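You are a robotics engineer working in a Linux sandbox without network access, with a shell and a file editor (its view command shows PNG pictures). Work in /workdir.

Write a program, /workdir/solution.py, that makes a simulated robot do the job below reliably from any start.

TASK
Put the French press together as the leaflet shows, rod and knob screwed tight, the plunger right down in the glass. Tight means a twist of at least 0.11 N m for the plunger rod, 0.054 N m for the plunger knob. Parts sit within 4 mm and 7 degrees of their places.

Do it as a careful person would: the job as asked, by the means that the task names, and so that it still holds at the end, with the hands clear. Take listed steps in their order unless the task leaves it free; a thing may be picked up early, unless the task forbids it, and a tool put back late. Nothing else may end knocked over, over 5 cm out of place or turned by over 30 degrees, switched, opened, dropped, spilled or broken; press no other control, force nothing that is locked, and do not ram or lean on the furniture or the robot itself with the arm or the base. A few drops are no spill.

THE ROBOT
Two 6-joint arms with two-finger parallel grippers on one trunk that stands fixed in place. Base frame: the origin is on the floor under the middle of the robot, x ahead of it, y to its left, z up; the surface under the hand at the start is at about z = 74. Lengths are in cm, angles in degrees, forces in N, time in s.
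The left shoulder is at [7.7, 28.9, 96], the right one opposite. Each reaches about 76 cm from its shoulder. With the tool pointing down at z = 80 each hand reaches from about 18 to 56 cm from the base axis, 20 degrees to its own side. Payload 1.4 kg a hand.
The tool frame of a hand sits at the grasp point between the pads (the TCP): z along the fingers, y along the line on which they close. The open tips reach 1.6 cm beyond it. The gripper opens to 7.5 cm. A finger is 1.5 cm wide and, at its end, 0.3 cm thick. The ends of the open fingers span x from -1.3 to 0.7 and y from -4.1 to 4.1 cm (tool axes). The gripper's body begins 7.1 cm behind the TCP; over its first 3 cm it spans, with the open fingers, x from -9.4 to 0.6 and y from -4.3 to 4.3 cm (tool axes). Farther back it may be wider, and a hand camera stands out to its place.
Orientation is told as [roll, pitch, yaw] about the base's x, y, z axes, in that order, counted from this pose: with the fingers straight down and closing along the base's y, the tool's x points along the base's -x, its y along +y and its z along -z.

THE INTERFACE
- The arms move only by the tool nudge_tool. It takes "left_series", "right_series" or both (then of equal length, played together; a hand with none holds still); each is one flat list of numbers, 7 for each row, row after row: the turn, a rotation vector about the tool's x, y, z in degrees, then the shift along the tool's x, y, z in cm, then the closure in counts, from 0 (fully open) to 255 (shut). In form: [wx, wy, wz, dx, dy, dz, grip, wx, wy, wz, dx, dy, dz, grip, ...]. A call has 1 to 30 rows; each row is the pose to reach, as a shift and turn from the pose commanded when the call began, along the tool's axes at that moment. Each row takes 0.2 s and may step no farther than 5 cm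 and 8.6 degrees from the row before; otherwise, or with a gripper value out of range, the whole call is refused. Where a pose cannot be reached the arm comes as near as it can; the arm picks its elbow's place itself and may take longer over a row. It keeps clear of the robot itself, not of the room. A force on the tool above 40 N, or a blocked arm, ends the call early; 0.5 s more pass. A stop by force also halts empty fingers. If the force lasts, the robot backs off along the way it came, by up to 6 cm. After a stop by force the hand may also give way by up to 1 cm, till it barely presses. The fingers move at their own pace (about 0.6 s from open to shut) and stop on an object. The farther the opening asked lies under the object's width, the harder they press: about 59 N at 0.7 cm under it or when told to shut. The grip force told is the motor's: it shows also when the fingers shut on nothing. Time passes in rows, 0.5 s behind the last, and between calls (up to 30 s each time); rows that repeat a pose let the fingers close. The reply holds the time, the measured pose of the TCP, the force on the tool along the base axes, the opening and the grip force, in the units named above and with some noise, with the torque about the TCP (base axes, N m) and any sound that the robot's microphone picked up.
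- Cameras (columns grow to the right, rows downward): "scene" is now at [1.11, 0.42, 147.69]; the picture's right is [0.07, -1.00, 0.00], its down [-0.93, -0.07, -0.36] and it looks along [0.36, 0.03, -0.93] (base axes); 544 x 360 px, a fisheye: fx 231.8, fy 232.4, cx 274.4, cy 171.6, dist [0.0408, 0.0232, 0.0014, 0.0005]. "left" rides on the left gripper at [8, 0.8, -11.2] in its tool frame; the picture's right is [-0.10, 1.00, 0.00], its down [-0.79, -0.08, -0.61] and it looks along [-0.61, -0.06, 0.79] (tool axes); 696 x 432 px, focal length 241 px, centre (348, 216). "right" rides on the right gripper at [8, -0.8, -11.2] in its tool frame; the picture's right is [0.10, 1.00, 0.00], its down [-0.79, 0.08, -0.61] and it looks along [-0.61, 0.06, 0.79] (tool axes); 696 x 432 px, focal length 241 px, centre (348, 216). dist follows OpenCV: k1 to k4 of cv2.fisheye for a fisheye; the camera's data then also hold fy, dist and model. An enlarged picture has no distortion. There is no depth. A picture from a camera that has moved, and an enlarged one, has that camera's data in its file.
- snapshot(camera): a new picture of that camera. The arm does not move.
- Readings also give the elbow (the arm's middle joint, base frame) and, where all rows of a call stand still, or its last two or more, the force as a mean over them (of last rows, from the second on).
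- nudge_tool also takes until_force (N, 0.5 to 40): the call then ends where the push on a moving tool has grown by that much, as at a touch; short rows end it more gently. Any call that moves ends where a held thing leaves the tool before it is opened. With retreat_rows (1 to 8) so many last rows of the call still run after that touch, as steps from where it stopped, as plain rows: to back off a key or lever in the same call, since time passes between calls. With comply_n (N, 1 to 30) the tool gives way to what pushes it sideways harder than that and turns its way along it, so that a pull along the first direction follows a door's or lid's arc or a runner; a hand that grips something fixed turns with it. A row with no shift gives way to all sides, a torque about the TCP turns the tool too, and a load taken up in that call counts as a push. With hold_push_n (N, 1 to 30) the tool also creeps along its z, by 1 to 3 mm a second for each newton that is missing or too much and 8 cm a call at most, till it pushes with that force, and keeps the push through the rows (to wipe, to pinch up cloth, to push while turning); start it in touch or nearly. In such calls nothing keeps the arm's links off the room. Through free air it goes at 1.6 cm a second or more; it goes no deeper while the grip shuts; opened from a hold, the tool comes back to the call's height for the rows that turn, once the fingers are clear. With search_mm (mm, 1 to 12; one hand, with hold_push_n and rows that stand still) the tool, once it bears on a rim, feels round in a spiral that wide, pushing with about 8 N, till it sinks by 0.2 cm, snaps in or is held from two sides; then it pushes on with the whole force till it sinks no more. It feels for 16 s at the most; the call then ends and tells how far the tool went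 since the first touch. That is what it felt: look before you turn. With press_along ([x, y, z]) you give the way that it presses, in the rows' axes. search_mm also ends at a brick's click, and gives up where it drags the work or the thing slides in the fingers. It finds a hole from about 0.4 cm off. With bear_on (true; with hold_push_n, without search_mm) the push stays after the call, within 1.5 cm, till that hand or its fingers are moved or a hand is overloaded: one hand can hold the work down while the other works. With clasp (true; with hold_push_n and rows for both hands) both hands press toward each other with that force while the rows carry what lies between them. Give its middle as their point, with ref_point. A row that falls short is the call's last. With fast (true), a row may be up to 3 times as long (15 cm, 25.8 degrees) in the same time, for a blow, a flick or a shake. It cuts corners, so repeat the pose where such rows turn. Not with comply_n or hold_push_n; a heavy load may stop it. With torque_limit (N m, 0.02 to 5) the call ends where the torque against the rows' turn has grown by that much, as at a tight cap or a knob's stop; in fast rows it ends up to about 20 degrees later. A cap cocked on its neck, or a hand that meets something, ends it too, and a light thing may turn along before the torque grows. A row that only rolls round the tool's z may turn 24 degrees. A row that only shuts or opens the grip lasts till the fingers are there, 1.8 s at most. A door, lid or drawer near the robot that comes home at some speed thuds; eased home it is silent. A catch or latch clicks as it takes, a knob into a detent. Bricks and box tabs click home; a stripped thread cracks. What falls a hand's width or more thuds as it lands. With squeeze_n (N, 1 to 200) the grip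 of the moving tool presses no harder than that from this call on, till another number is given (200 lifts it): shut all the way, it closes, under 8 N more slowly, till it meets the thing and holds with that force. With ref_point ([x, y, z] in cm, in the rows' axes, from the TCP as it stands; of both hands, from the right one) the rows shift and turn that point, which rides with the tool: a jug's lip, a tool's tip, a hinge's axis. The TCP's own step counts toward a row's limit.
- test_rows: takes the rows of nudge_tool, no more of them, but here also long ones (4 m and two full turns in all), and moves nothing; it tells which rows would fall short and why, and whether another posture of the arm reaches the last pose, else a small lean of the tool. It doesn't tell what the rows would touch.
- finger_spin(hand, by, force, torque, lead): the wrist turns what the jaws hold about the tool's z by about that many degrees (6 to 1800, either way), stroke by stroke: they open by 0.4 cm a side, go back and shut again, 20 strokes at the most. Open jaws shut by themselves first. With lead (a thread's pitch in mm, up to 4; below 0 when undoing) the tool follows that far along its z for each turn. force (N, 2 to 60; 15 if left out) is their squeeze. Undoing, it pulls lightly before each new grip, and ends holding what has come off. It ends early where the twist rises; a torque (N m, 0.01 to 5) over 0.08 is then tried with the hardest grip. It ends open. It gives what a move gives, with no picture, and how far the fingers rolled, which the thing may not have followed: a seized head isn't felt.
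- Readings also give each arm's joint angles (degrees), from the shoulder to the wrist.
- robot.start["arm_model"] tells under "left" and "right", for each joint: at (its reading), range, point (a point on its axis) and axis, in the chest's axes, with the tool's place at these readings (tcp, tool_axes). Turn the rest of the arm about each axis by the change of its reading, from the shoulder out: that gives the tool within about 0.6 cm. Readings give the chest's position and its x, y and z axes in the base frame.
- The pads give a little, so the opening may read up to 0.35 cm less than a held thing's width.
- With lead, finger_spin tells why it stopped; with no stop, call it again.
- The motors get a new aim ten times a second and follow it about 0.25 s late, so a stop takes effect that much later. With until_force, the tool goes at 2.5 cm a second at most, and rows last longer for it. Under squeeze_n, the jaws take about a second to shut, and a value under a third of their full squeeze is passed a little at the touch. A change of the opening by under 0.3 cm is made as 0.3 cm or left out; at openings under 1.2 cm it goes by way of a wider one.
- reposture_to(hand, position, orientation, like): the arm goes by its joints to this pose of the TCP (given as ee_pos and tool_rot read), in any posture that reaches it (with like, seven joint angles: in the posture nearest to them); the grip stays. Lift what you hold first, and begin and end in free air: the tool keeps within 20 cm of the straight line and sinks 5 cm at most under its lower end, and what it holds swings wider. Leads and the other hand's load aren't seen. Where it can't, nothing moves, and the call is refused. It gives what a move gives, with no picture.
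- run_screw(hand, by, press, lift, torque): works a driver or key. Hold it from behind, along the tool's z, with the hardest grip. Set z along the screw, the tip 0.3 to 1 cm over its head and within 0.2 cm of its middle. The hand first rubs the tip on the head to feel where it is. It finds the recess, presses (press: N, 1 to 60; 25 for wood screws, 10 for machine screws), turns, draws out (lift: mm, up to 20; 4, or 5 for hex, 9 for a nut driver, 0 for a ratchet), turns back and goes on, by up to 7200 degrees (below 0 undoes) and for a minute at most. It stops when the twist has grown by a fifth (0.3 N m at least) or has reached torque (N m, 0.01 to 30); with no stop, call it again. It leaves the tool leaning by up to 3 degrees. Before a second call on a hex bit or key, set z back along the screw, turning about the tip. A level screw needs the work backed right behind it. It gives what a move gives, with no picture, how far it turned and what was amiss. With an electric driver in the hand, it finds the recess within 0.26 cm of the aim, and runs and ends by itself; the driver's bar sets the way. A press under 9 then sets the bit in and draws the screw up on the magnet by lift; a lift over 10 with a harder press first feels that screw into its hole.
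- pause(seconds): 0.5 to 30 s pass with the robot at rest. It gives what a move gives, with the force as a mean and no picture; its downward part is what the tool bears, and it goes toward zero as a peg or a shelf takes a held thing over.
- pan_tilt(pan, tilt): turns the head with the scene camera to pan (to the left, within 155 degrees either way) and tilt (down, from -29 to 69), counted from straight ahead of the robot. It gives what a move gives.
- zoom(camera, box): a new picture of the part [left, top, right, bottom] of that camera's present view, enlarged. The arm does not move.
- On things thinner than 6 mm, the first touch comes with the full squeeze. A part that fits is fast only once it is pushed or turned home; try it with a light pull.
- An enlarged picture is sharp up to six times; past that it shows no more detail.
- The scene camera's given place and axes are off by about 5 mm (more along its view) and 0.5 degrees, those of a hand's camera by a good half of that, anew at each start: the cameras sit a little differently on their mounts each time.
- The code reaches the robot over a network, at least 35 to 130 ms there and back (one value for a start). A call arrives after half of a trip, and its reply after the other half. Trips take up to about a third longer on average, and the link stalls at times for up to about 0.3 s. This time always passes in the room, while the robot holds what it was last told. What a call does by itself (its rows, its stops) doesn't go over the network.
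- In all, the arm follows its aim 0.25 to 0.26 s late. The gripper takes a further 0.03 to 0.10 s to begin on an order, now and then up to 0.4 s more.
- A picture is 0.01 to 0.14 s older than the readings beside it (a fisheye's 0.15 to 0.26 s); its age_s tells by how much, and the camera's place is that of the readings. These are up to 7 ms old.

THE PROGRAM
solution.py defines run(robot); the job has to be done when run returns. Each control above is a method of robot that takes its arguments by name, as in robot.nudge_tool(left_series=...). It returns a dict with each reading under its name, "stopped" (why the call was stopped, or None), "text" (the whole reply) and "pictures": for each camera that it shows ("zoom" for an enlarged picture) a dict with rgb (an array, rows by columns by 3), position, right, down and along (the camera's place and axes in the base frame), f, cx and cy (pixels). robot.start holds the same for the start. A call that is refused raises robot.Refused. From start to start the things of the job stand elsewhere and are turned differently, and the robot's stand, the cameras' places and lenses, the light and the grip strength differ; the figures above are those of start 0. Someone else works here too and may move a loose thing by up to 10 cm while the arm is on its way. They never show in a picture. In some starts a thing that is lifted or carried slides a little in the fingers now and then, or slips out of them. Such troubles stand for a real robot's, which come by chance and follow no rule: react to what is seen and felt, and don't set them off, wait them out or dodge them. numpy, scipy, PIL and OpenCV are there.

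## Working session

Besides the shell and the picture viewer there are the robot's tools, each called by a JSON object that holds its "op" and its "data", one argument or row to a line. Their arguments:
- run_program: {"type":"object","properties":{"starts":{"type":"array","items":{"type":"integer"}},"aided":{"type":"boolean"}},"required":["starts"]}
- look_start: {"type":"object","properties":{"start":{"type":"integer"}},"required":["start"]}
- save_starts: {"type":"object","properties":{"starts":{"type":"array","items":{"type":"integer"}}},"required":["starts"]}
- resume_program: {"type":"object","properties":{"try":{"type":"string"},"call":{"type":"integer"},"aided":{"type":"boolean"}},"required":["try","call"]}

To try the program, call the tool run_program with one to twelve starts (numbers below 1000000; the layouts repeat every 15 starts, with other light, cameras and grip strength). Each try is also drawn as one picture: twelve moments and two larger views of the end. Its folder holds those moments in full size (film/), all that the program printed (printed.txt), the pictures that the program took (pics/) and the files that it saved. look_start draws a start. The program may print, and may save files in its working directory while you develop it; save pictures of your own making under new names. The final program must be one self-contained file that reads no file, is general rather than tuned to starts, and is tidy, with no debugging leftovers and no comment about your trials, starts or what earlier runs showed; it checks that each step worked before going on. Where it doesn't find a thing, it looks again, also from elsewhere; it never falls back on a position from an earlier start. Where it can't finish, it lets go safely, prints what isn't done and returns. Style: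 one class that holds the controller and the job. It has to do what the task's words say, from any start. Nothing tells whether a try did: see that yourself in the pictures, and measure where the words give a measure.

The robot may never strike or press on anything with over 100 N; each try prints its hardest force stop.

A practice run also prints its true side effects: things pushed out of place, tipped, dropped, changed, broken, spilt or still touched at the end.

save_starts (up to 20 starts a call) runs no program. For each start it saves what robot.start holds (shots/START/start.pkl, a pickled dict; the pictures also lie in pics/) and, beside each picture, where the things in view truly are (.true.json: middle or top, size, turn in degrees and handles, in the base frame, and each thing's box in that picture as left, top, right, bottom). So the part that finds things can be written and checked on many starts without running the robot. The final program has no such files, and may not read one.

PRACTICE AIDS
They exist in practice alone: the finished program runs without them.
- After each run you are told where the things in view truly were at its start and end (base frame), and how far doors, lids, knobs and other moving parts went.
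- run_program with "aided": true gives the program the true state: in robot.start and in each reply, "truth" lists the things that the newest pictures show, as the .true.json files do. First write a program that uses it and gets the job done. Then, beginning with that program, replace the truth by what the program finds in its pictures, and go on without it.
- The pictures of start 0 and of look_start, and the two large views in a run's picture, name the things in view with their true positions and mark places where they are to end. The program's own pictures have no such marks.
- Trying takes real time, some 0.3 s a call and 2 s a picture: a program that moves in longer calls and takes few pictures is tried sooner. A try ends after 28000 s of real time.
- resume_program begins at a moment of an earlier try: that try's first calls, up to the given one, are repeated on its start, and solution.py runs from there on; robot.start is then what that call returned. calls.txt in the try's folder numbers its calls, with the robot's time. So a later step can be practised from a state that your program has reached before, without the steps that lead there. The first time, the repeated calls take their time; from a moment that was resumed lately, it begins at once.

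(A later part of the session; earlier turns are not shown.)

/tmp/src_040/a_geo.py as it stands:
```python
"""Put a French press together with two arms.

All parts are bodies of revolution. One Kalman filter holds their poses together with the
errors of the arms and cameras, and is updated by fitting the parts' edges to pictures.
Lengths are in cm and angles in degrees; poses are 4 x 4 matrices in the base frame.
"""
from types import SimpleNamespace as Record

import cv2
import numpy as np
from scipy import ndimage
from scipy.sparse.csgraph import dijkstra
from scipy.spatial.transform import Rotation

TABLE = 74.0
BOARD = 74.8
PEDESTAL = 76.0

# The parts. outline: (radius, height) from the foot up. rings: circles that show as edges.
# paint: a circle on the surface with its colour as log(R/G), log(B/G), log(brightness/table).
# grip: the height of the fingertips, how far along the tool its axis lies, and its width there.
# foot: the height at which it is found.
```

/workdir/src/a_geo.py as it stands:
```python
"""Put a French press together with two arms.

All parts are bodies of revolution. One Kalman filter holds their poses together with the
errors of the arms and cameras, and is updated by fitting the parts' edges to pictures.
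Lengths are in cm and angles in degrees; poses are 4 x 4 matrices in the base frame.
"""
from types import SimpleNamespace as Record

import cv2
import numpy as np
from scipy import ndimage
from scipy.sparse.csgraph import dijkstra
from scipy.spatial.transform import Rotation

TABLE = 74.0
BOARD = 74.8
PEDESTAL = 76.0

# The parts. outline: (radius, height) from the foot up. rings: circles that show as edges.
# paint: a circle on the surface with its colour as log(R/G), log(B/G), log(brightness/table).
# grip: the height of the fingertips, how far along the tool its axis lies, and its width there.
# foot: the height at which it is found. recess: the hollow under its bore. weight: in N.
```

```bash
cd /workdir; ls; ls runs | tail -10; wc -l src/*; cat dev/mk.sh; cat dev/hook.py
```

```text
__pycache__
dev
lay.py
pics
runs
shots
solution.py
src
start0
040_start0
041_start1
041_start2
041_start3
041_start4
042_start1
042_start2
042_start3
042_start4
043_start4
   24 src/a_const.py
   22 src/a_geo.py
  181 src/a_kin.py
   50 src/a_parts.py
  152 src/a_pic.py
  297 src/b_est.py
  381 src/c_mot.py
  548 src/d_job.py
 1655 total
#!/bin/bash
# mk.sh LAST [RESUME] [SAVE]
cd /workdir/src; cat a_geo.py a_parts.py a_const.py a_kin.py a_pic.py b_est.py c_mot.py d_job.py ../dev/hook.py > ../solution.py
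echo "LAST=${1:-99};RESUME='${2}';SAVE=${3:-1}" >> ../solution.py; python3 -m py_compile ../solution.py


import pickle, time, os, traceback, copy
np.set_printoptions(precision=2,suppress=True,linewidth=170)
class Tap:
    def __init__(s,r): s.r=r;s.start=r.start;s.Refused=r.Refused;s.n=0;s.truth={};s.last=r.start;s.pics=0
    def __getattr__(s,k):
        def f(**a):
            o=getattr(s.r,k)(**a);s.n+=1
            if 'left_ee_pos' in o: s.last=o
            if o.get('truth'): s.truth.update({t['name']:t for t in o['truth']})
            return o
        return f
LOG=open('log.txt','w',buffering=1)
SEND=open('send.txt','w',buffering=1)
def log(*a): print(*a,file=LOG)
_print=print
def print(*a,**k):
    if 'file' in k: _print(*a,**k)
    else: _print('>>',*a,file=LOG)
def overlay(J,pic):
    im=(255*(pic.rgb/255.)**.65).astype('uint8')
    for e in J.edges(pic,J.known(),step=7):
        for u,v in e.uv: cv2.circle(im,(int(u*16),int(v*16)),8,(0,255,255),-1,cv2.LINE_AA,4)
    return im
def sn(n): return n.split()[1][:3] if n.split()[0] in('plunger','press','guide','splash','copper') else n[:3]
class Dev(FrenchPress):
    k=0
    def near_base(s,a): return min([p for p in s.standing() if p.parent is None],key=lambda p:np.linalg.norm((s.place(p)-s.place(a))[:2]))
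    def state(s): return {k:v for k,v in vars(s).items() if k not in('robot',)}
    def observe(s,pic,parts):
        if not parts or parts[0].name=='fingers': return super().observe(pic,parts)
        s.k+=1;before=[s.pose(a) for a in s.arms];held=[a for a in s.arms if a.held is not None]
        rel=[s.place(a.held)-s.place(s.near_base(a)) for a in held]
        if SAVE:
            st={k:v for k,v in s.state().items() if k not in('room','view','observe')};c=pic.cache;im=pic.image;pic.cache={};pic.image=None;vs=[a.view for a in s.arms];s.left.view=s.right.view=None
            pickle.dump((st,pic,parts),open('o%03d.pkl'%s.k,'wb'));pic.cache=c;pic.image=im;s.left.view,s.right.view=vs
        sc=super().observe(pic,parts);a=s.left if pic.camera.name=='left' else s.right
        d=screw(inverse(before[a is s.right])@s.pose(a))
        log('  o%d c%d %s f%d'%(s.k,s.robot.n,pic.camera.name[0],pic.f),' '.join('%s%02d'%(sn(n),v*100) for n,v in sc.items() if v==v),'| %.1f %.2f'%(np.linalg.norm(d[:3]),np.linalg.norm(d[3:])),
            *['load %s'%(s.place(h.held)-s.place(s.near_base(h))-r) for h,r in zip(held,rel)])
        cv2.imwrite('v%03d.jpg'%s.k,overlay(s,pic)[...,::-1],[1,88])
        return sc
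    def play(s,arm,moves,**k):
        q=arm.q.copy();c=arm.command
        try: return super().play(arm,moves,**k)
        finally:
            x=[l for l in s.robot.last['text'].splitlines() if not l.startswith(('clock','left_','right_','chest','head','left joints','right joints'))]
            lag=backward(arm.side,forward(arm.side,c)[0]@motion(moves[-1]))-arm.q if c is not None else None
            print('c%d %s n%d'%(s.robot.n,arm.name[0],len(moves)),'dq',arm.q-q,'lag',lag,'F',arm.force,'z %.2f w %.2f'%(s.place(arm)[2],arm.opening),*x,file=SEND)
            if x and 'torque grew' not in x[0]: log('  c%d'%s.robot.n,*x)
    def settle(s,arm,goal,*a,**k):
        n=s.robot.n;super().settle(arm,goal,*a,**k);e=(goal-s.pose(arm))[:3,3];(abs(e).max()>.2) and log('  settle',e,s.robot.n-n)
    def pick(s,arm,part,tool,*a,**k):
        log(' pick',arm.name,part.name,'lean %.0f'%np.degrees(np.arccos(-tool[2,2])),'q',backward(arm.side,shift(s.place(part))@tool).round(0));super().pick(arm,part,tool,*a,**k);log('  width',arm.opening,s.robot.last[arm.name+'_grip_force'])
    def route(s,arm,goal):
        t=time.time();r=super().route(arm,goal);(time.time()-t>.8) and log('  route',arm.name[0],len(r),goal[:3,3].round(0),'%.1fs'%(time.time()-t));return r
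    def lower(s,arm,base,h,aside):
        z=super().lower(arm,base,h,aside);log('  LOWER',np.round(aside,2),s.offset(arm.held,base)-[0,0,h+.9]);return z
    def sink(s,arm,d):
        z=s.place(arm)[2];super().sink(arm,d);log('  SINK %.1f of %.1f'%(z-s.place(arm)[2],d),arm.force)
    def stroke(s,arm,part,deg,press,torque=None):
        p=s.place(arm);r=super().stroke(arm,part,deg,press,torque);log('  STROKE',arm.name[0],deg,press,r,s.place(arm)-p,'h %.2f'%s.offset(part,part.parent or part)[2]);return r
    def comes_along(s,arm):
        f=s.observe;L=[]
        def g(*a): r=f(*a);L.append(s.place(s.cross)[2]-74);return r
        s.observe=g
        try: r=super().comes_along(arm)
        finally: del s.observe
        log('  PULL',r,np.array(L));return r
    def put_down(s,arm,p): log(' PUT',arm.held.name,p);super().put_down(arm,p)
    def recover(s): log(' RECOVER call',s.robot.n);super().recover();log(' found',[(sn(p.name),s.place(p)[:2].round()) for p in s.standing() if p.parent is None],'missing',[p.name for p in s.missing()])
def refresh(J):
    F=FrenchPress(Record(start=pickle.load(open("/workdir/shots/0/start.pkl","rb"))))
    for k,v in vars(F).items(): vars(J).setdefault(k,v)
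    for n,p in F.parts.items():
        for k,v in vars(p).items():
            if (k in PARTS[n] and k!='foot') or k in('recess','height','radius','weight') or not hasattr(J.parts[n],k): setattr(J.parts[n],k,v)
    for a,b in zip(F.arms,J.arms):
        for k,v in vars(a).items(): vars(b).setdefault(k,v)
def run(robot):
    robot=Tap(robot);J=Dev.__new__(Dev) if RESUME else Dev(robot);J.robot=robot;first=0
    if RESUME:
        vars(J).update(pickle.load(open(RESUME,'rb')));first=int(RESUME[-6:-4]);robot.n=J.calls;refresh(J)
    for i,(nm,step) in enumerate(J.steps()):
        if i<first: continue

        J.calls=robot.n;pickle.dump(J.state(),open('s%02d.pkl'%i,'wb'));log('STEP',i,'call',robot.n,'t',robot.last.get('clock'))
        if i>=LAST: break
        try: J.attempt(step) if hasattr(J,'attempt') else step()
        except Exception: log(traceback.format_exc());_print('failed at step',i,traceback.format_exc().splitlines()[-1]);break
        if robot.truth: log('  err',' '.join('%s%s'%(sn(p.name),(J.pose(p)@[0,0,p.height/2,1])[:3]-robot.truth[p.name]['centre']) for p in J.group(J.root(J.cross))[-4:]),[(sn(p.name),robot.truth[p.name]["foot_top_z"]) for p in J.group(J.root(J.cross))[-2:]],'rel',[(robot.truth[a]['yaw']-robot.truth[b]['yaw'])%360 for a,b in(('plunger rod','cross plate'),('plunger knob','plunger rod'))])
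```

```bash
cd /workdir; cat src/d_job.py
```

```text
    # ---- Handling parts

    def hold(self, part, lean):
        """The tool's pose in the frame of a part that it grips with this lean."""
        tips, depth, _ = part.grip
        height = tips + (1.6 - depth) * np.cos(np.radians(lean)) + .4 * np.sin(np.radians(lean))
        return tool_pose([0, 0, height], 0, lean) @ shift([.05, 0, -depth])

    def gape(self, part):
        return min(part.grip[2] + 1.8, OPEN)

    def way_out(self, part, hold):
        """Poses from a hold to where the open fingers are clear of the part, in the part's frame."""
        way = [0, 0, max(part.height - part.grip[0] + 1.5, 3)]
        if hold[2, 2] > -.62:
            way = -(part.radius + 2.5) * unit(hold[:3, 2] * [1, 1, 0])
        return shift(np.outer([0, .5, 1], way)) @ hold

    def spot(self, position, beside=(), rises=(0, 3)):
        """A site: the hand has to bring a foot to these rises over the position, close to the parts beside."""
        return Record(position=position, rises=rises, beside=list(beside), base=None, dip=0)

    def site(self, base, lowest, dip=0):
        """The site over a base, down to a height over its foot."""
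        top = self.place(base) + [0, 0, base.height]
        return Record(position=top, rises=(lowest - base.height, 2.5), beside=self.group(self.root(base)), base=base, dip=dip)

    def ratings(self, arm, part, hold, site, spins=SPINS):
        """How good each turn of a hold about the site is for the work there; -inf if it won't do."""
        holds = np.array([*lifted(self.way_out(part, hold), site.rises[0]), lifted(hold, site.rises[-1]),
                          lifted(turn(1, site.dip) @ hold, site.rises[-1])][:4 + bool(site.dip)])
        tools = shift(site.position) @ turn(2, spins) @ holds[:, None]
        ignore = site.beside + self.group(self.root(part)) + self.arms
        around, under = self.clearance(arm, tools.reshape(-1, 4, 4), self.gape(part), ignore, laden=False)
        room = np.where(under > -.1, around, -9).reshape(len(holds), -1).min(0)
        q, spare = self.postures(arm, tools)
        cramp = np.maximum(12 - spare, 0).sum(-1).max(0)
        cramp += .5 * np.maximum(55 - q[..., 2], 0).max(0)
        merit = np.minimum(room, 3) + np.minimum(room, 1.3) - .12 * cramp - .006 * abs(q[0, :, 5])
        return np.where(room > .5, merit, -np.inf)

    def choose_grip(self, part, leans, site):
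        """The best arm and hold to take the part with and bring it to the site, and their merit."""
        best = Record(merit=-np.inf)
        for arm in self.arms:
            for lean in leans:
                hold = self.hold(part, lean)
                merits = self.ratings(arm, part, hold, self.spot(self.place(part)))
                merit = merits.max() - .07 * abs(lean - leans[0])
                if merit + BEST_RATING > best.merit:
                    merit += self.ratings(arm, part, shift(self.offset(part, self.root(part))) @ hold, site).max()
                    if merit > best.merit:
                        best = Record(merit=merit, arm=arm, hold=turn(2, SPINS[merits.argmax()]) @ hold)
        return best

    def look(self, arm, part):
        """Update all from the hand's camera, and insist on the part being about where it should."""
        pic = self.hand_picture(arm)
        scores = [self.observe(pic, self.standing())[part.name]]
        if not scores[0] > CLEAR_SIGHT:
            self.doubt(arm.zeros, 4 * DRIFT)
            self.doubt(self.root(part).slot, [0, 0, 0, .4, .4, 0])
            scores += [self.observe(view, self.standing())[part.name] for view in (self.scene_picture(self.place(part)), pic)]
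        if not np.isnan(scores).all() and np.nanmax(scores) <= SEEN + .05:
            raise Trouble('the %s is not where it was' % part.name)

    def approach(self, arm, part, hold):
        """Bring the open fingers nearly to a hold on the part."""
        for other in self.arms:
            if other is not arm:
                self.park(other)
        _, near, clear = self.way_out(part, hold)
        self.grip(arm, self.gape(part))
        self.travel(arm, shift(self.place(part)) @ clear)
        arm.way_back = self.pose(arm)
        self.look(arm, part)
        self.settle(arm, shift(self.place(part)) @ clear, .3)
        self.move(arm, shift(self.place(part)) @ near, speed=6)

    def close_on(self, arm, part, hold, force):
        self.look(arm, part)
        self.settle(arm, shift(self.place(part)) @ hold)
        self.grip(arm, 0, force)
        if abs(arm.opening - part.grip[2]) > .45:
            raise Trouble('the fingers did not close on the %s' % part.name)

    def pick(self, arm, part, hold, force):
        """Take the part, and with it all that it is joined to, and lift it."""
        self.approach(arm, part, hold)
        self.close_on(arm, part, hold, force)
        tool, root = self.pose(arm), self.root(part)
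        height = tool[2, 3] - self.place(root)[2]
        heading = heading_of(tool)
        T = inverse(tool) @ shift(self.place(root)) @ turn(2, heading)
        T[1, 3] -= (T @ [0, 0, height, 1])[1]
        self.hang(root, arm, T, [.7, 1, 0, .12, .04, .08], height)
        if root is self.frame:
            self.handle -= heading
        arm.held, arm.gripped = root, part
        arm.way_back = lifted(tool, 3)
        self.move(arm, arm.way_back, speed=6)

    def take(self, part, leans, site, force=30):
        """Get the part into a hand that can bring it to the site; returns that arm."""
        for arm in self.arms:
            if arm.held is self.root(part):
                hold = inverse(self.pose(arm.held)) @ self.pose(arm)
                if self.ratings(arm, arm.gripped, hold, site).max() > -np.inf:
                    return arm
        self.empty_hands()
        if not self.root(part).found:
            raise Trouble('the %s is nowhere to be seen' % part.name)
        grip = self.choose_grip(part, leans, site)
        if grip.merit == -np.inf:
            self.stage(self.root(part), lambda: self.choose_grip(part, leans, site).merit)
            grip = self.choose_grip(part, leans, site)
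        if grip.merit == -np.inf:
            raise Trouble('the %s is out of reach' % part.name)
        self.pick(grip.arm, part, grip.hold, force)
        return grip.arm

    def release(self, arm, part):
        self.grip(arm, self.gape(part))
        arm.held = None

    def withdraw(self, arm, part):
        """Take the open fingers off the part."""
        self.move(arm, self.way_out(part, self.pose(arm))[-1], speed=8)
        arm.way_back = None

    def carry_to(self, arm, site, spin=None):
        """Bring the load upright over the site."""
        hold = inverse(self.pose(arm.held)) @ self.pose(arm)
        if spin is None:
            merits = self.ratings(arm, arm.gripped, hold, site)
            if merits.max() == -np.inf:
                raise Trouble('the %s cannot be brought to its place' % arm.held.name)
            spin = SPINS[merits.argmax()]
        self.travel(arm, shift(site.position) @ turn(2, spin) @ lifted(hold, site.rises[-1]))
        arm.way_back = self.pose(arm)
        self.see_load(arm)

    def aligned(self, arm, target, level=True):
        """The tool pose that puts the load's foot on the target's origin and, if asked, its axis."""
        now = self.pose(arm.held)
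        turning = swing(now[:3, 2], target[:3, 2]) if level else np.eye(4)
        return shift(target[:3, 3]) @ turning @ shift(-now[:3, 3]) @ self.pose(arm)

    def see_load(self, arm):
        """Look at the standing parts and at how the load sits in the fingers."""
        pic = self.hand_picture(arm)
        self.observe(pic, self.standing())
        for slid in 1, 5:
            self.doubt(arm.held.slot, slid * np.array([.3, .6, 0, .05, .01, .05]))
            if np.nanmax([0, *self.observe(pic, self.group(arm.held)).values()]) > CLEAR_SIGHT:
                return
        raise Trouble('the %s has slipped' % arm.held.name)

    def put_down(self, arm, position):
        part, gripped = arm.held, arm.gripped
        self.carry_to(arm, self.spot(position))
        self.move(arm, self.aligned(arm, shift(position + [0, 0, .6])), speed=6)
        self.jiggle(arm, between(self.pose(arm), self.aligned(arm, shift(position - [0, 0, .15]), False), [.3, .6, 1]))
        T = self.pose(part)
        self.release(arm, gripped)
        self.stand(part, np.r_[T[:2, 3], position[2]], .3)
        part.foot = position[2]
        if part is self.frame:
            self.handle += heading_of(T)
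        self.withdraw(arm, gripped)
        self.look(arm, gripped)

    def free_spots(self, part, count):
        """Places on the table with room for the part, well apart, the roomiest and handiest first."""
        places = grid(np.arange(22, 60.), np.arange(-40, 31.), [TABLE])
        edge = self.room.free[places[:, 0].astype(int), places[:, 1].astype(int) + 60]
        solids = [solid for other in self.standing() if self.root(other) is not part for solid in self.cylinders(other)]
        x, y, z, radius, half, _ = np.array(solids + self.handle_cylinders() * (part is not self.frame) + [TRUNK]).T
        gaps = np.hypot(places[:, :1] - x, places[:, 1:2] - y) - radius
        low = np.minimum(edge, gaps.min(1)) - part.radius - 5 * (part is self.frame)
        tall = gaps[:, z + half > TABLE + 6].min(1)
        score = np.minimum(low, 5) + .5 * np.minimum(tall, 14) - .15 * np.linalg.norm(places[:, :2] - [34, -4], axis=1)
        score[low < 1.2] = -np.inf
        spots = []
        while len(spots) < count and score.max() > -np.inf:
            spots.append(places[score.argmax()])
            score[np.linalg.norm(places - spots[-1], axis=1) < 5] = -np.inf
        return spots

    def empty_hands(self):
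        for arm in self.arms:
            if arm.held is not None:
                hold = inverse(self.pose(arm.held)) @ self.pose(arm)
                self.put_down(arm, max(self.free_spots(arm.held, 25), key=lambda spot: self.ratings(
                    arm, arm.gripped, hold, self.spot(spot)).max()))

    def stage(self, root, merit):
        """Move a standing part with its riders to the free place where merit() is best."""
        part = self.knob if self.root(self.knob) is root is self.cross else root
        leans = LEANS + SIDE_LEANS if root is self.glass or root is self.frame else LEANS
        rest, place, choices = root.rest, self.place(root), []
        for spot in self.free_spots(root, 25):
            root.rest = shift(spot - place) @ rest
            choices.append((merit() - .03 * len(choices), spot))
        root.rest, now = rest, merit()
        for best, spot in sorted(choices, key=lambda choice: -choice[0]):
            if best <= now + .5:
                return
            grip = self.choose_grip(part, leans, self.spot(spot))
            if grip.merit > -np.inf:
                self.pick(grip.arm, part, grip.hold, 30 if part is root else 200)
                return self.put_down(grip.arm, spot)

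    # ---- Fitting parts

    def over(self, arm, base, height, level=True, dip=0):
        """The tool pose that holds the load's foot at a height over the base's, its far edge dipped."""
        target = self.pose(base) @ shift([0, 0, height])
        target[:3, :3] = motion(np.r_[dip * self.pose(arm)[:3, 1], 0, 0, 0])[:3, :3] @ target[:3, :3]
        return self.aligned(arm, target, level)

    def offset(self, part, base):
        return (inverse(self.pose(base)) @ self.pose(part))[:3, 3]

    def line_up(self, arm, base, dip):
        """Hold the load just over the tip or rim of the base."""
        for gap in 1.5, .6, .6, .6:
            self.settle(arm, self.over(arm, base, base.height + gap + .05 * dip, dip=dip))
            self.doubt(arm.held.slot, [.1, .3, 0, .02, .01, .02])
            self.doubt(arm.zeros, DRIFT)
            scores = [self.observe(pic, self.known()) for pic in self.views(arm, self.place(arm.held), 5)]
            for root in self.root(base), arm.held:
                seen = np.array([score[part.name] for score in scores for part in self.group(root)])
                if (seen <= SEEN).any() and not (seen > SEEN).any():
                    raise Trouble('the %s is not where it was' % root.name)
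            if gap < 1 and np.linalg.norm(self.offset(arm.held, base)[:2]) < .2:
                return

    def lower(self, arm, base, height, aside):
        """Bring the load straight down to a height over the base's foot; aside is back and across the hand."""
        start = self.pose(arm)
        goal = self.over(arm, base, height, False)
        goal[:2, 3] += np.array([[-start[1, 1], start[0, 1]], [start[0, 1], start[1, 1]]]) @ aside
        above = lifted(goal, start[2, 3] - goal[2, 3])
        steps = 6 + int(2 * abs(start[2, 3] - goal[2, 3]))
        self.jiggle(arm, between(above, goal, np.linspace(-2, steps, steps + 3).clip(0) / steps))
        return self.offset(arm.held, base)[2]

    def enter(self, arm, site):
        """Get the load started on the base's peg or in its mouth, trying around the place if need be.

        A wide load goes in with its far edge dipped, which centres it, and is then set upright.
        """
        base, dip = site.base, site.dip
        rim = base.height - arm.held.recess - .05 * dip
        for tries in SEARCH:
            self.line_up(arm, base, dip)
            for aside in tries:
                z = self.lower(arm, base, rim - .9, np.add(aside, (.025 * dip, 0)))
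                if z < rim - .4:
                    if dip:
                        self.jiggle(arm, between(self.pose(arm), self.over(arm, base, z - .5), np.arange(1, 9) / 8))
                    return
                clear = self.over(arm, base, rim + .6 + .1 * dip, dip > 0, dip)
                self.jiggle(arm, between(self.pose(arm), clear, [.3, .6, 1]))
            self.doubt(self.root(base).slot, [0, 0, 0, .1, .1, 0])
            self.doubt(arm.held.slot, np.array([.05, .2, 0, 0, 0, 0]) * dip)
        raise Trouble('the %s does not go onto the %s' % (arm.held.name, base.name))

    def sink(self, arm, depth):
        """Lower the load in short stretches, until it has gone that far or is held up."""
        start = self.pose(arm)
        for drop in np.linspace(0, depth, int(depth / 1.5) + 2)[1:]:
            goal = lifted(start, -drop)
            self.jiggle(arm, between(self.pose(arm), goal, np.arange(1, 5) / 4))
            if self.place(arm)[2] > goal[2, 3] + .7:
                self.jiggle(arm, lifted(start, self.place(arm)[2] - start[2, 3])[None])
                return

    def mount(self, part, base, height, sigma=(0, 0, 0, 0, 0, 0)):
        self.hang(part, base, shift([0, 0, height]), sigma)
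        self.doubt(self.root(base).slot, [0, 0, 0, .15, .15, 0])

    def slip_on(self, part, base, height):
        """Slip a part over the stud or the rod; height is that of its place over the base's foot."""
        if part.parent is base:
            return
        lowest = max(height + .45, base.height - part.grip[0] - 6.8)
        arm = self.take(part, LEANS, self.site(base, lowest))
        self.carry_to(arm, self.site(base, lowest))
        self.enter(arm, self.site(base, lowest))
        self.sink(arm, max(self.offset(part, base)[2] - lowest, 0))
        tips = self.offset(part, base)[2] + part.grip[0]
        self.release(arm, part)
        self.mount(part, base, height, [0, 0, 0, 0, 0, .5 * (base is self.rod)])
        self.move(arm, lifted(self.pose(arm), base.height - tips + 2), speed=8)
        arm.way_back = None
        self.look(arm, part)

    def stroke_range(self, arm, part, hold, site):
        """The longest run of clockwise turns that a hold can make about a site."""
        spins = -np.arange(0, 720, 7.5)
        free = self.ratings(arm, part, hold, site, spins) > 1
        q = self.postures(arm, shift(site.position) @ turn(2, spins) @ hold)[0]
        free[1:] &= abs(np.diff(q, axis=0)).max(1) < 15
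        labels, count = ndimage.label(free)
        return spins[labels == np.bincount(labels[free]).argmax()][:28] if count else spins[:0]

    def around(self, arm, axis, degrees):
        """Joint angles that turn the tool about an upright through the point axis."""
        spins = np.linspace(0, degrees, max(int(abs(degrees) / 7), 10) + 2)[1:]
        return self.aim(arm, shift(axis) @ turn(2, spins) @ shift(-axis) @ self.pose(arm))

    def stroke(self, arm, part, degrees, press, torque=None):
        """Turn the gripped part clockwise while pressing on it; tells whether the twist reached the torque."""
        start, axis = self.pose(arm), self.place(part)
        self.jiggle(arm, np.array([start] * (1 + press // 10)), (0, press))
        stopped = self.follow(arm, self.around(arm, axis, -degrees), True, push=press, torque_limit=torque)
        if not stopped:
            self.jiggle(arm, np.array([self.pose(arm)] * (1 + press // 10)), (press, 0))
        self.doubt(self.cross.slot, np.array([0, 0, 0, 1, 1, 0]) * (.2 + .012 * press))
        return stopped

    def comes_along(self, arm):
        """Pull lightly, and see whether the stack follows the hand up."""
        start = self.pose(arm)
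        self.move(arm, lifted(start, 3), speed=6, touching=True)
        half = (self.place(arm)[2] - start[2, 3]) / 2
        pics = self.views(arm, self.place(self.cross) + [0, 0, 4], 12)
        state = self.x.copy(), self.P.copy()
        self.x[self.cross.slot.stop - 1] += half
        self.doubt(self.cross.slot, [1, 1, 0, .2, .2, half])
        for pic in pics:
            self.observe(pic, self.group(self.cross))
        height = self.place(self.cross)[2] - TABLE
        self.x, self.P = state
        return height > 1.1 * half

    def start_thread(self, part, base):
        """Set the part on the threaded end of the base, make sure that it has caught, and give it a first turn."""
        if part.parent is base:
            return
        arm = self.take(part, LEANS[2:], self.site(base, base.height), 200)
        site = self.site(base, base.height)
        spins = self.stroke_range(arm, part, inverse(self.pose(part)) @ self.pose(arm), site)
        if len(spins) < 4:
            self.empty_hands()
            raise Trouble('there is no room to turn the %s' % part.name)
        for aside in sum(SEARCH, []):
            self.carry_to(arm, site, spins[0])
            self.line_up(arm, base, 0)
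            self.lower(arm, base, base.height - 1, aside)
            self.stroke(arm, base, 15, 4)
            seated = self.pose(arm)
            if self.comes_along(arm):
                break
        else:
            raise Trouble('the %s does not catch on the %s' % (part.name, base.name))
        self.move(arm, lifted(seated, .5), speed=4, touching=True)
        self.jiggle(arm, between(self.pose(arm), seated, [.5, 1]))
        self.stroke(arm, base, spins[0] - spins[-1] - 15, 4)
        height = self.offset(part, base)[2]
        self.release(arm, part)
        self.mount(part, base, height, [1, 1, 0, 0, 0, .1])
        self.doubt(self.cross.slot, [0, 0, 0, .4, .4, 0])
        for pic in self.views(arm, self.place(part), 8)[:-1]:
            self.observe(pic, self.standing())
        self.look(arm, part)
        self.withdraw(arm, part)

    def choose_stroke(self, part, leans):
        """The arm, the first hold and the angle of the longest stroke that turns the part where it stands."""
        best, site = Record(merit=-np.inf), self.spot(self.place(part), rises=(0,))
        for arm in self.arms:
            for lean in leans:
                hold = self.hold(part, lean)
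                spins = self.stroke_range(arm, part, hold, site)
                if len(spins) > 2 and len(spins) - .2 * lean > best.merit:
                    best = Record(merit=len(spins) - .2 * lean, arm=arm, hold=turn(2, spins[0]) @ hold,
                                  sweep=spins[0] - spins[-1])
        return best

    def screw_home(self, part, seat, twists):
        """Turn the part until each of the twists, pairs of press and torque, has been felt."""
        grip = self.choose_stroke(part, LEANS[:4])
        if grip.merit == -np.inf:
            raise Trouble('there is no room to turn the %s' % part.name)
        arm = grip.arm
        self.approach(arm, part, grip.hold)
        felt = turned = 0
        while felt < len(twists):
            if turned > 11 * 360:
                raise Trouble('the %s does not come tight' % part.name)
            self.close_on(arm, part, grip.hold, 200)
            start, angle = self.pose(arm), min(grip.sweep, 45) if felt else grip.sweep
            felt = felt + 1 if self.stroke(arm, part, angle, *twists[felt]) else 0
            self.release(arm, part)
            self.doubt(part.slot, [.2, .2, 0, 0, 0, .05])
            self.look(arm, part)
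            turned += max(angle, 90)
            if self.offset(part, part.parent)[2] > seat + .35:
                felt = 0
            if felt < len(twists):
                back = screw(start @ inverse(self.pose(arm)))[2]
                self.follow(arm, self.around(arm, self.place(part), (back + 30) % 360 - 30))
        self.mount(part, part.parent, seat)
        self.withdraw(arm, part)

    def socket(self):
        return Record(**{**vars(self.rod), 'grip': SOCKET_GRIP})

    def tighten_rod(self):
        """The fingers slip on the thin rod, so its socket is turned until the whole stack turns on the table."""
        socket = self.socket()
        grip = self.choose_stroke(socket, [55])
        if grip.merit > -np.inf:
            self.approach(grip.arm, socket, grip.hold)
            self.close_on(grip.arm, socket, grip.hold, 200)
            self.stroke(grip.arm, socket, min(grip.sweep, 30), 21)
            self.release(grip.arm, socket)
            self.look(grip.arm, socket)
            self.withdraw(grip.arm, socket)

    def insert(self, part, leans, base, force):
        """Take a part and sink it, with all that it is joined to, to the floor of the base."""
        root = self.root(part)
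        arm = self.take(part, leans, self.site(base, FLOOR, DIP), force)
        self.carry_to(arm, self.site(base, FLOOR, DIP))
        self.enter(arm, self.site(base, FLOOR, DIP))
        for _ in range(3):
            self.sink(arm, self.offset(root, base)[2] - FLOOR + .3)
            if self.offset(root, base)[2] < FLOOR + .6:
                break
            self.jiggle(arm, between(self.pose(arm), self.over(arm, base, self.offset(root, base)[2] + .5), [.3, .6, 1]))
        else:
            raise Trouble('the %s sticks in the %s' % (root.name, base.name))
        self.release(arm, part)
        self.mount(root, base, FLOOR, [0, 0, 0, 0, 0, .3])
        return arm

    def plunge(self):
        """Put the plunger into the glass, on whose rim the guard, lid and bush stay behind."""
        if self.cross.parent is not self.glass:
            arm = self.insert(self.knob, TOP_LEANS, self.glass, 200)
            for part, height in (self.guard, 11), (self.lid, 12.45), (self.bush, 15.15):
                self.mount(part, self.glass, height)
            self.look(arm, self.knob)
            self.withdraw(arm, self.knob)

    def frame_glass(self):
        if self.glass.parent is not self.frame:
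            arm = self.insert(self.glass, SIDE_LEANS, self.frame, 40)
            self.withdraw(arm, self.glass)
            self.look(arm, self.glass)

    # ---- The job

    def recover(self):
        """Get the hands clear and find out how things stand."""
        for arm in self.arms:
            if arm.held is not None:
                self.grip(arm, 0)
                if abs(arm.opening - arm.gripped.grip[2]) > .45:
                    arm.held.found, arm.held.parent, arm.held = False, None, None
            if arm.way_back is not None:
                if arm.held is None:
                    self.grip(arm, arm.opening + 1.8)
                goal, arm.way_back = arm.way_back, None
                self.move(arm, goal, speed=6, touching=True)
        self.survey()
        self.search()

    def attempt(self, step):
        """Do a step, and again from a fresh look if it goes wrong."""
        for count in range(ATTEMPTS):
            try:
                if count:
                    self.recover()
                return step()
            except (Trouble, self.robot.Refused) as trouble:
                print('Trying again: %s.' % trouble)
        raise Trouble('it went wrong %d times' % ATTEMPTS)

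    def prepare(self):
        self.robot.pan_tilt(pan=-6, tilt=58)
        self.view = self.robot.snapshot(camera='scene')['pictures']['scene']
        self.survey()
        for arm in self.arms:
            self.calibrate(arm)
        self.search()
        if self.missing():
            raise Trouble('the %s is nowhere to be seen' % self.missing()[0].name)

    def set_out_cross(self):
        """Put the cross plate where both hands can work on it with their fingers pointing down."""
        def merit():
            place = self.place(self.cross)
            reach = max(np.linalg.norm((place - shoulder(side))[:2]) for side in (1, -1))
            spot = self.spot(place + [0, 0, 2.55], [self.cross], (0,))
            turns = [max(len(self.stroke_range(arm, part, self.hold(part, lean), spot)) for arm in self.arms)
                     for part, lean in ((self.rod, 8), (self.socket(), 55))]
            room = max(self.ratings(arm, self.gold, self.hold(self.gold, 0), spot).max() for arm in self.arms)
            return (room + .1 * turns[0] + .7 * min(turns[1], 5) - .3 * max(reach - 38, 0) - .8 * max(reach - 46, 0)
                    - .7 * max(32 - place[0], 0))

        self.empty_hands()
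        self.stage(self.cross, merit)

    def set_out_glass(self):
        """See to it that the plunger can be put into the glass and the glass into the frame."""
        def plunging():
            return self.choose_grip(self.knob, TOP_LEANS, self.site(self.glass, FLOOR, DIP)).merit

        def framing():
            return self.choose_grip(self.glass, SIDE_LEANS, self.site(self.frame, FLOOR, DIP)).merit

        def over_frame():
            return max(self.ratings(arm, self.glass, self.hold(self.glass, lean), self.site(self.frame, FLOOR, DIP)).max()
                       for arm in self.arms for lean in SIDE_LEANS)

        self.empty_hands()
        if over_frame() == -np.inf:
            self.stage(self.frame, over_frame)
        if min(plunging(), framing()) < 5:
            self.stage(self.glass, lambda: max(plunging(), -20) + max(framing(), -10))

    def steps(self):
        cross, rod, knob = self.cross, self.rod, self.knob
        return [
            ('find the parts', self.prepare),
            ('set out the cross plate', self.set_out_cross),
            ('silver mesh onto the cross plate', lambda: self.slip_on(self.silver, cross, .8)),
            ('red spacer onto the silver mesh', lambda: self.slip_on(self.red, cross, 1.2)),
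            ('gold mesh onto the red spacer', lambda: self.slip_on(self.gold, cross, 1.6)),
            ('spiral plate onto the gold mesh', lambda: self.slip_on(self.spiral, cross, 2)),
            ('rod onto the stud', lambda: self.start_thread(rod, cross)),
            ('screw the rod down', lambda: self.screw_home(rod, 2.55, [(12, .06)])),
            ('tighten the rod', self.tighten_rod),
            ('splash guard onto the rod', lambda: self.slip_on(self.guard, rod, 1.25)),
            ('lid onto the rod', lambda: self.slip_on(self.lid, rod, 2.7)),
            ('guide bush onto the rod', lambda: self.slip_on(self.bush, rod, 5.4)),
            ('knob onto the rod', lambda: self.start_thread(knob, rod)),
            ('screw the knob tight', lambda: self.screw_home(knob, 15.85, [(8, .06), (26, .16), (26, .16)])),
            ('set out the glass', self.set_out_glass),
            ('plunger into the glass', self.plunge),
            ('glass into the frame', self.frame_glass),
            ('check the press', self.survey)]
```

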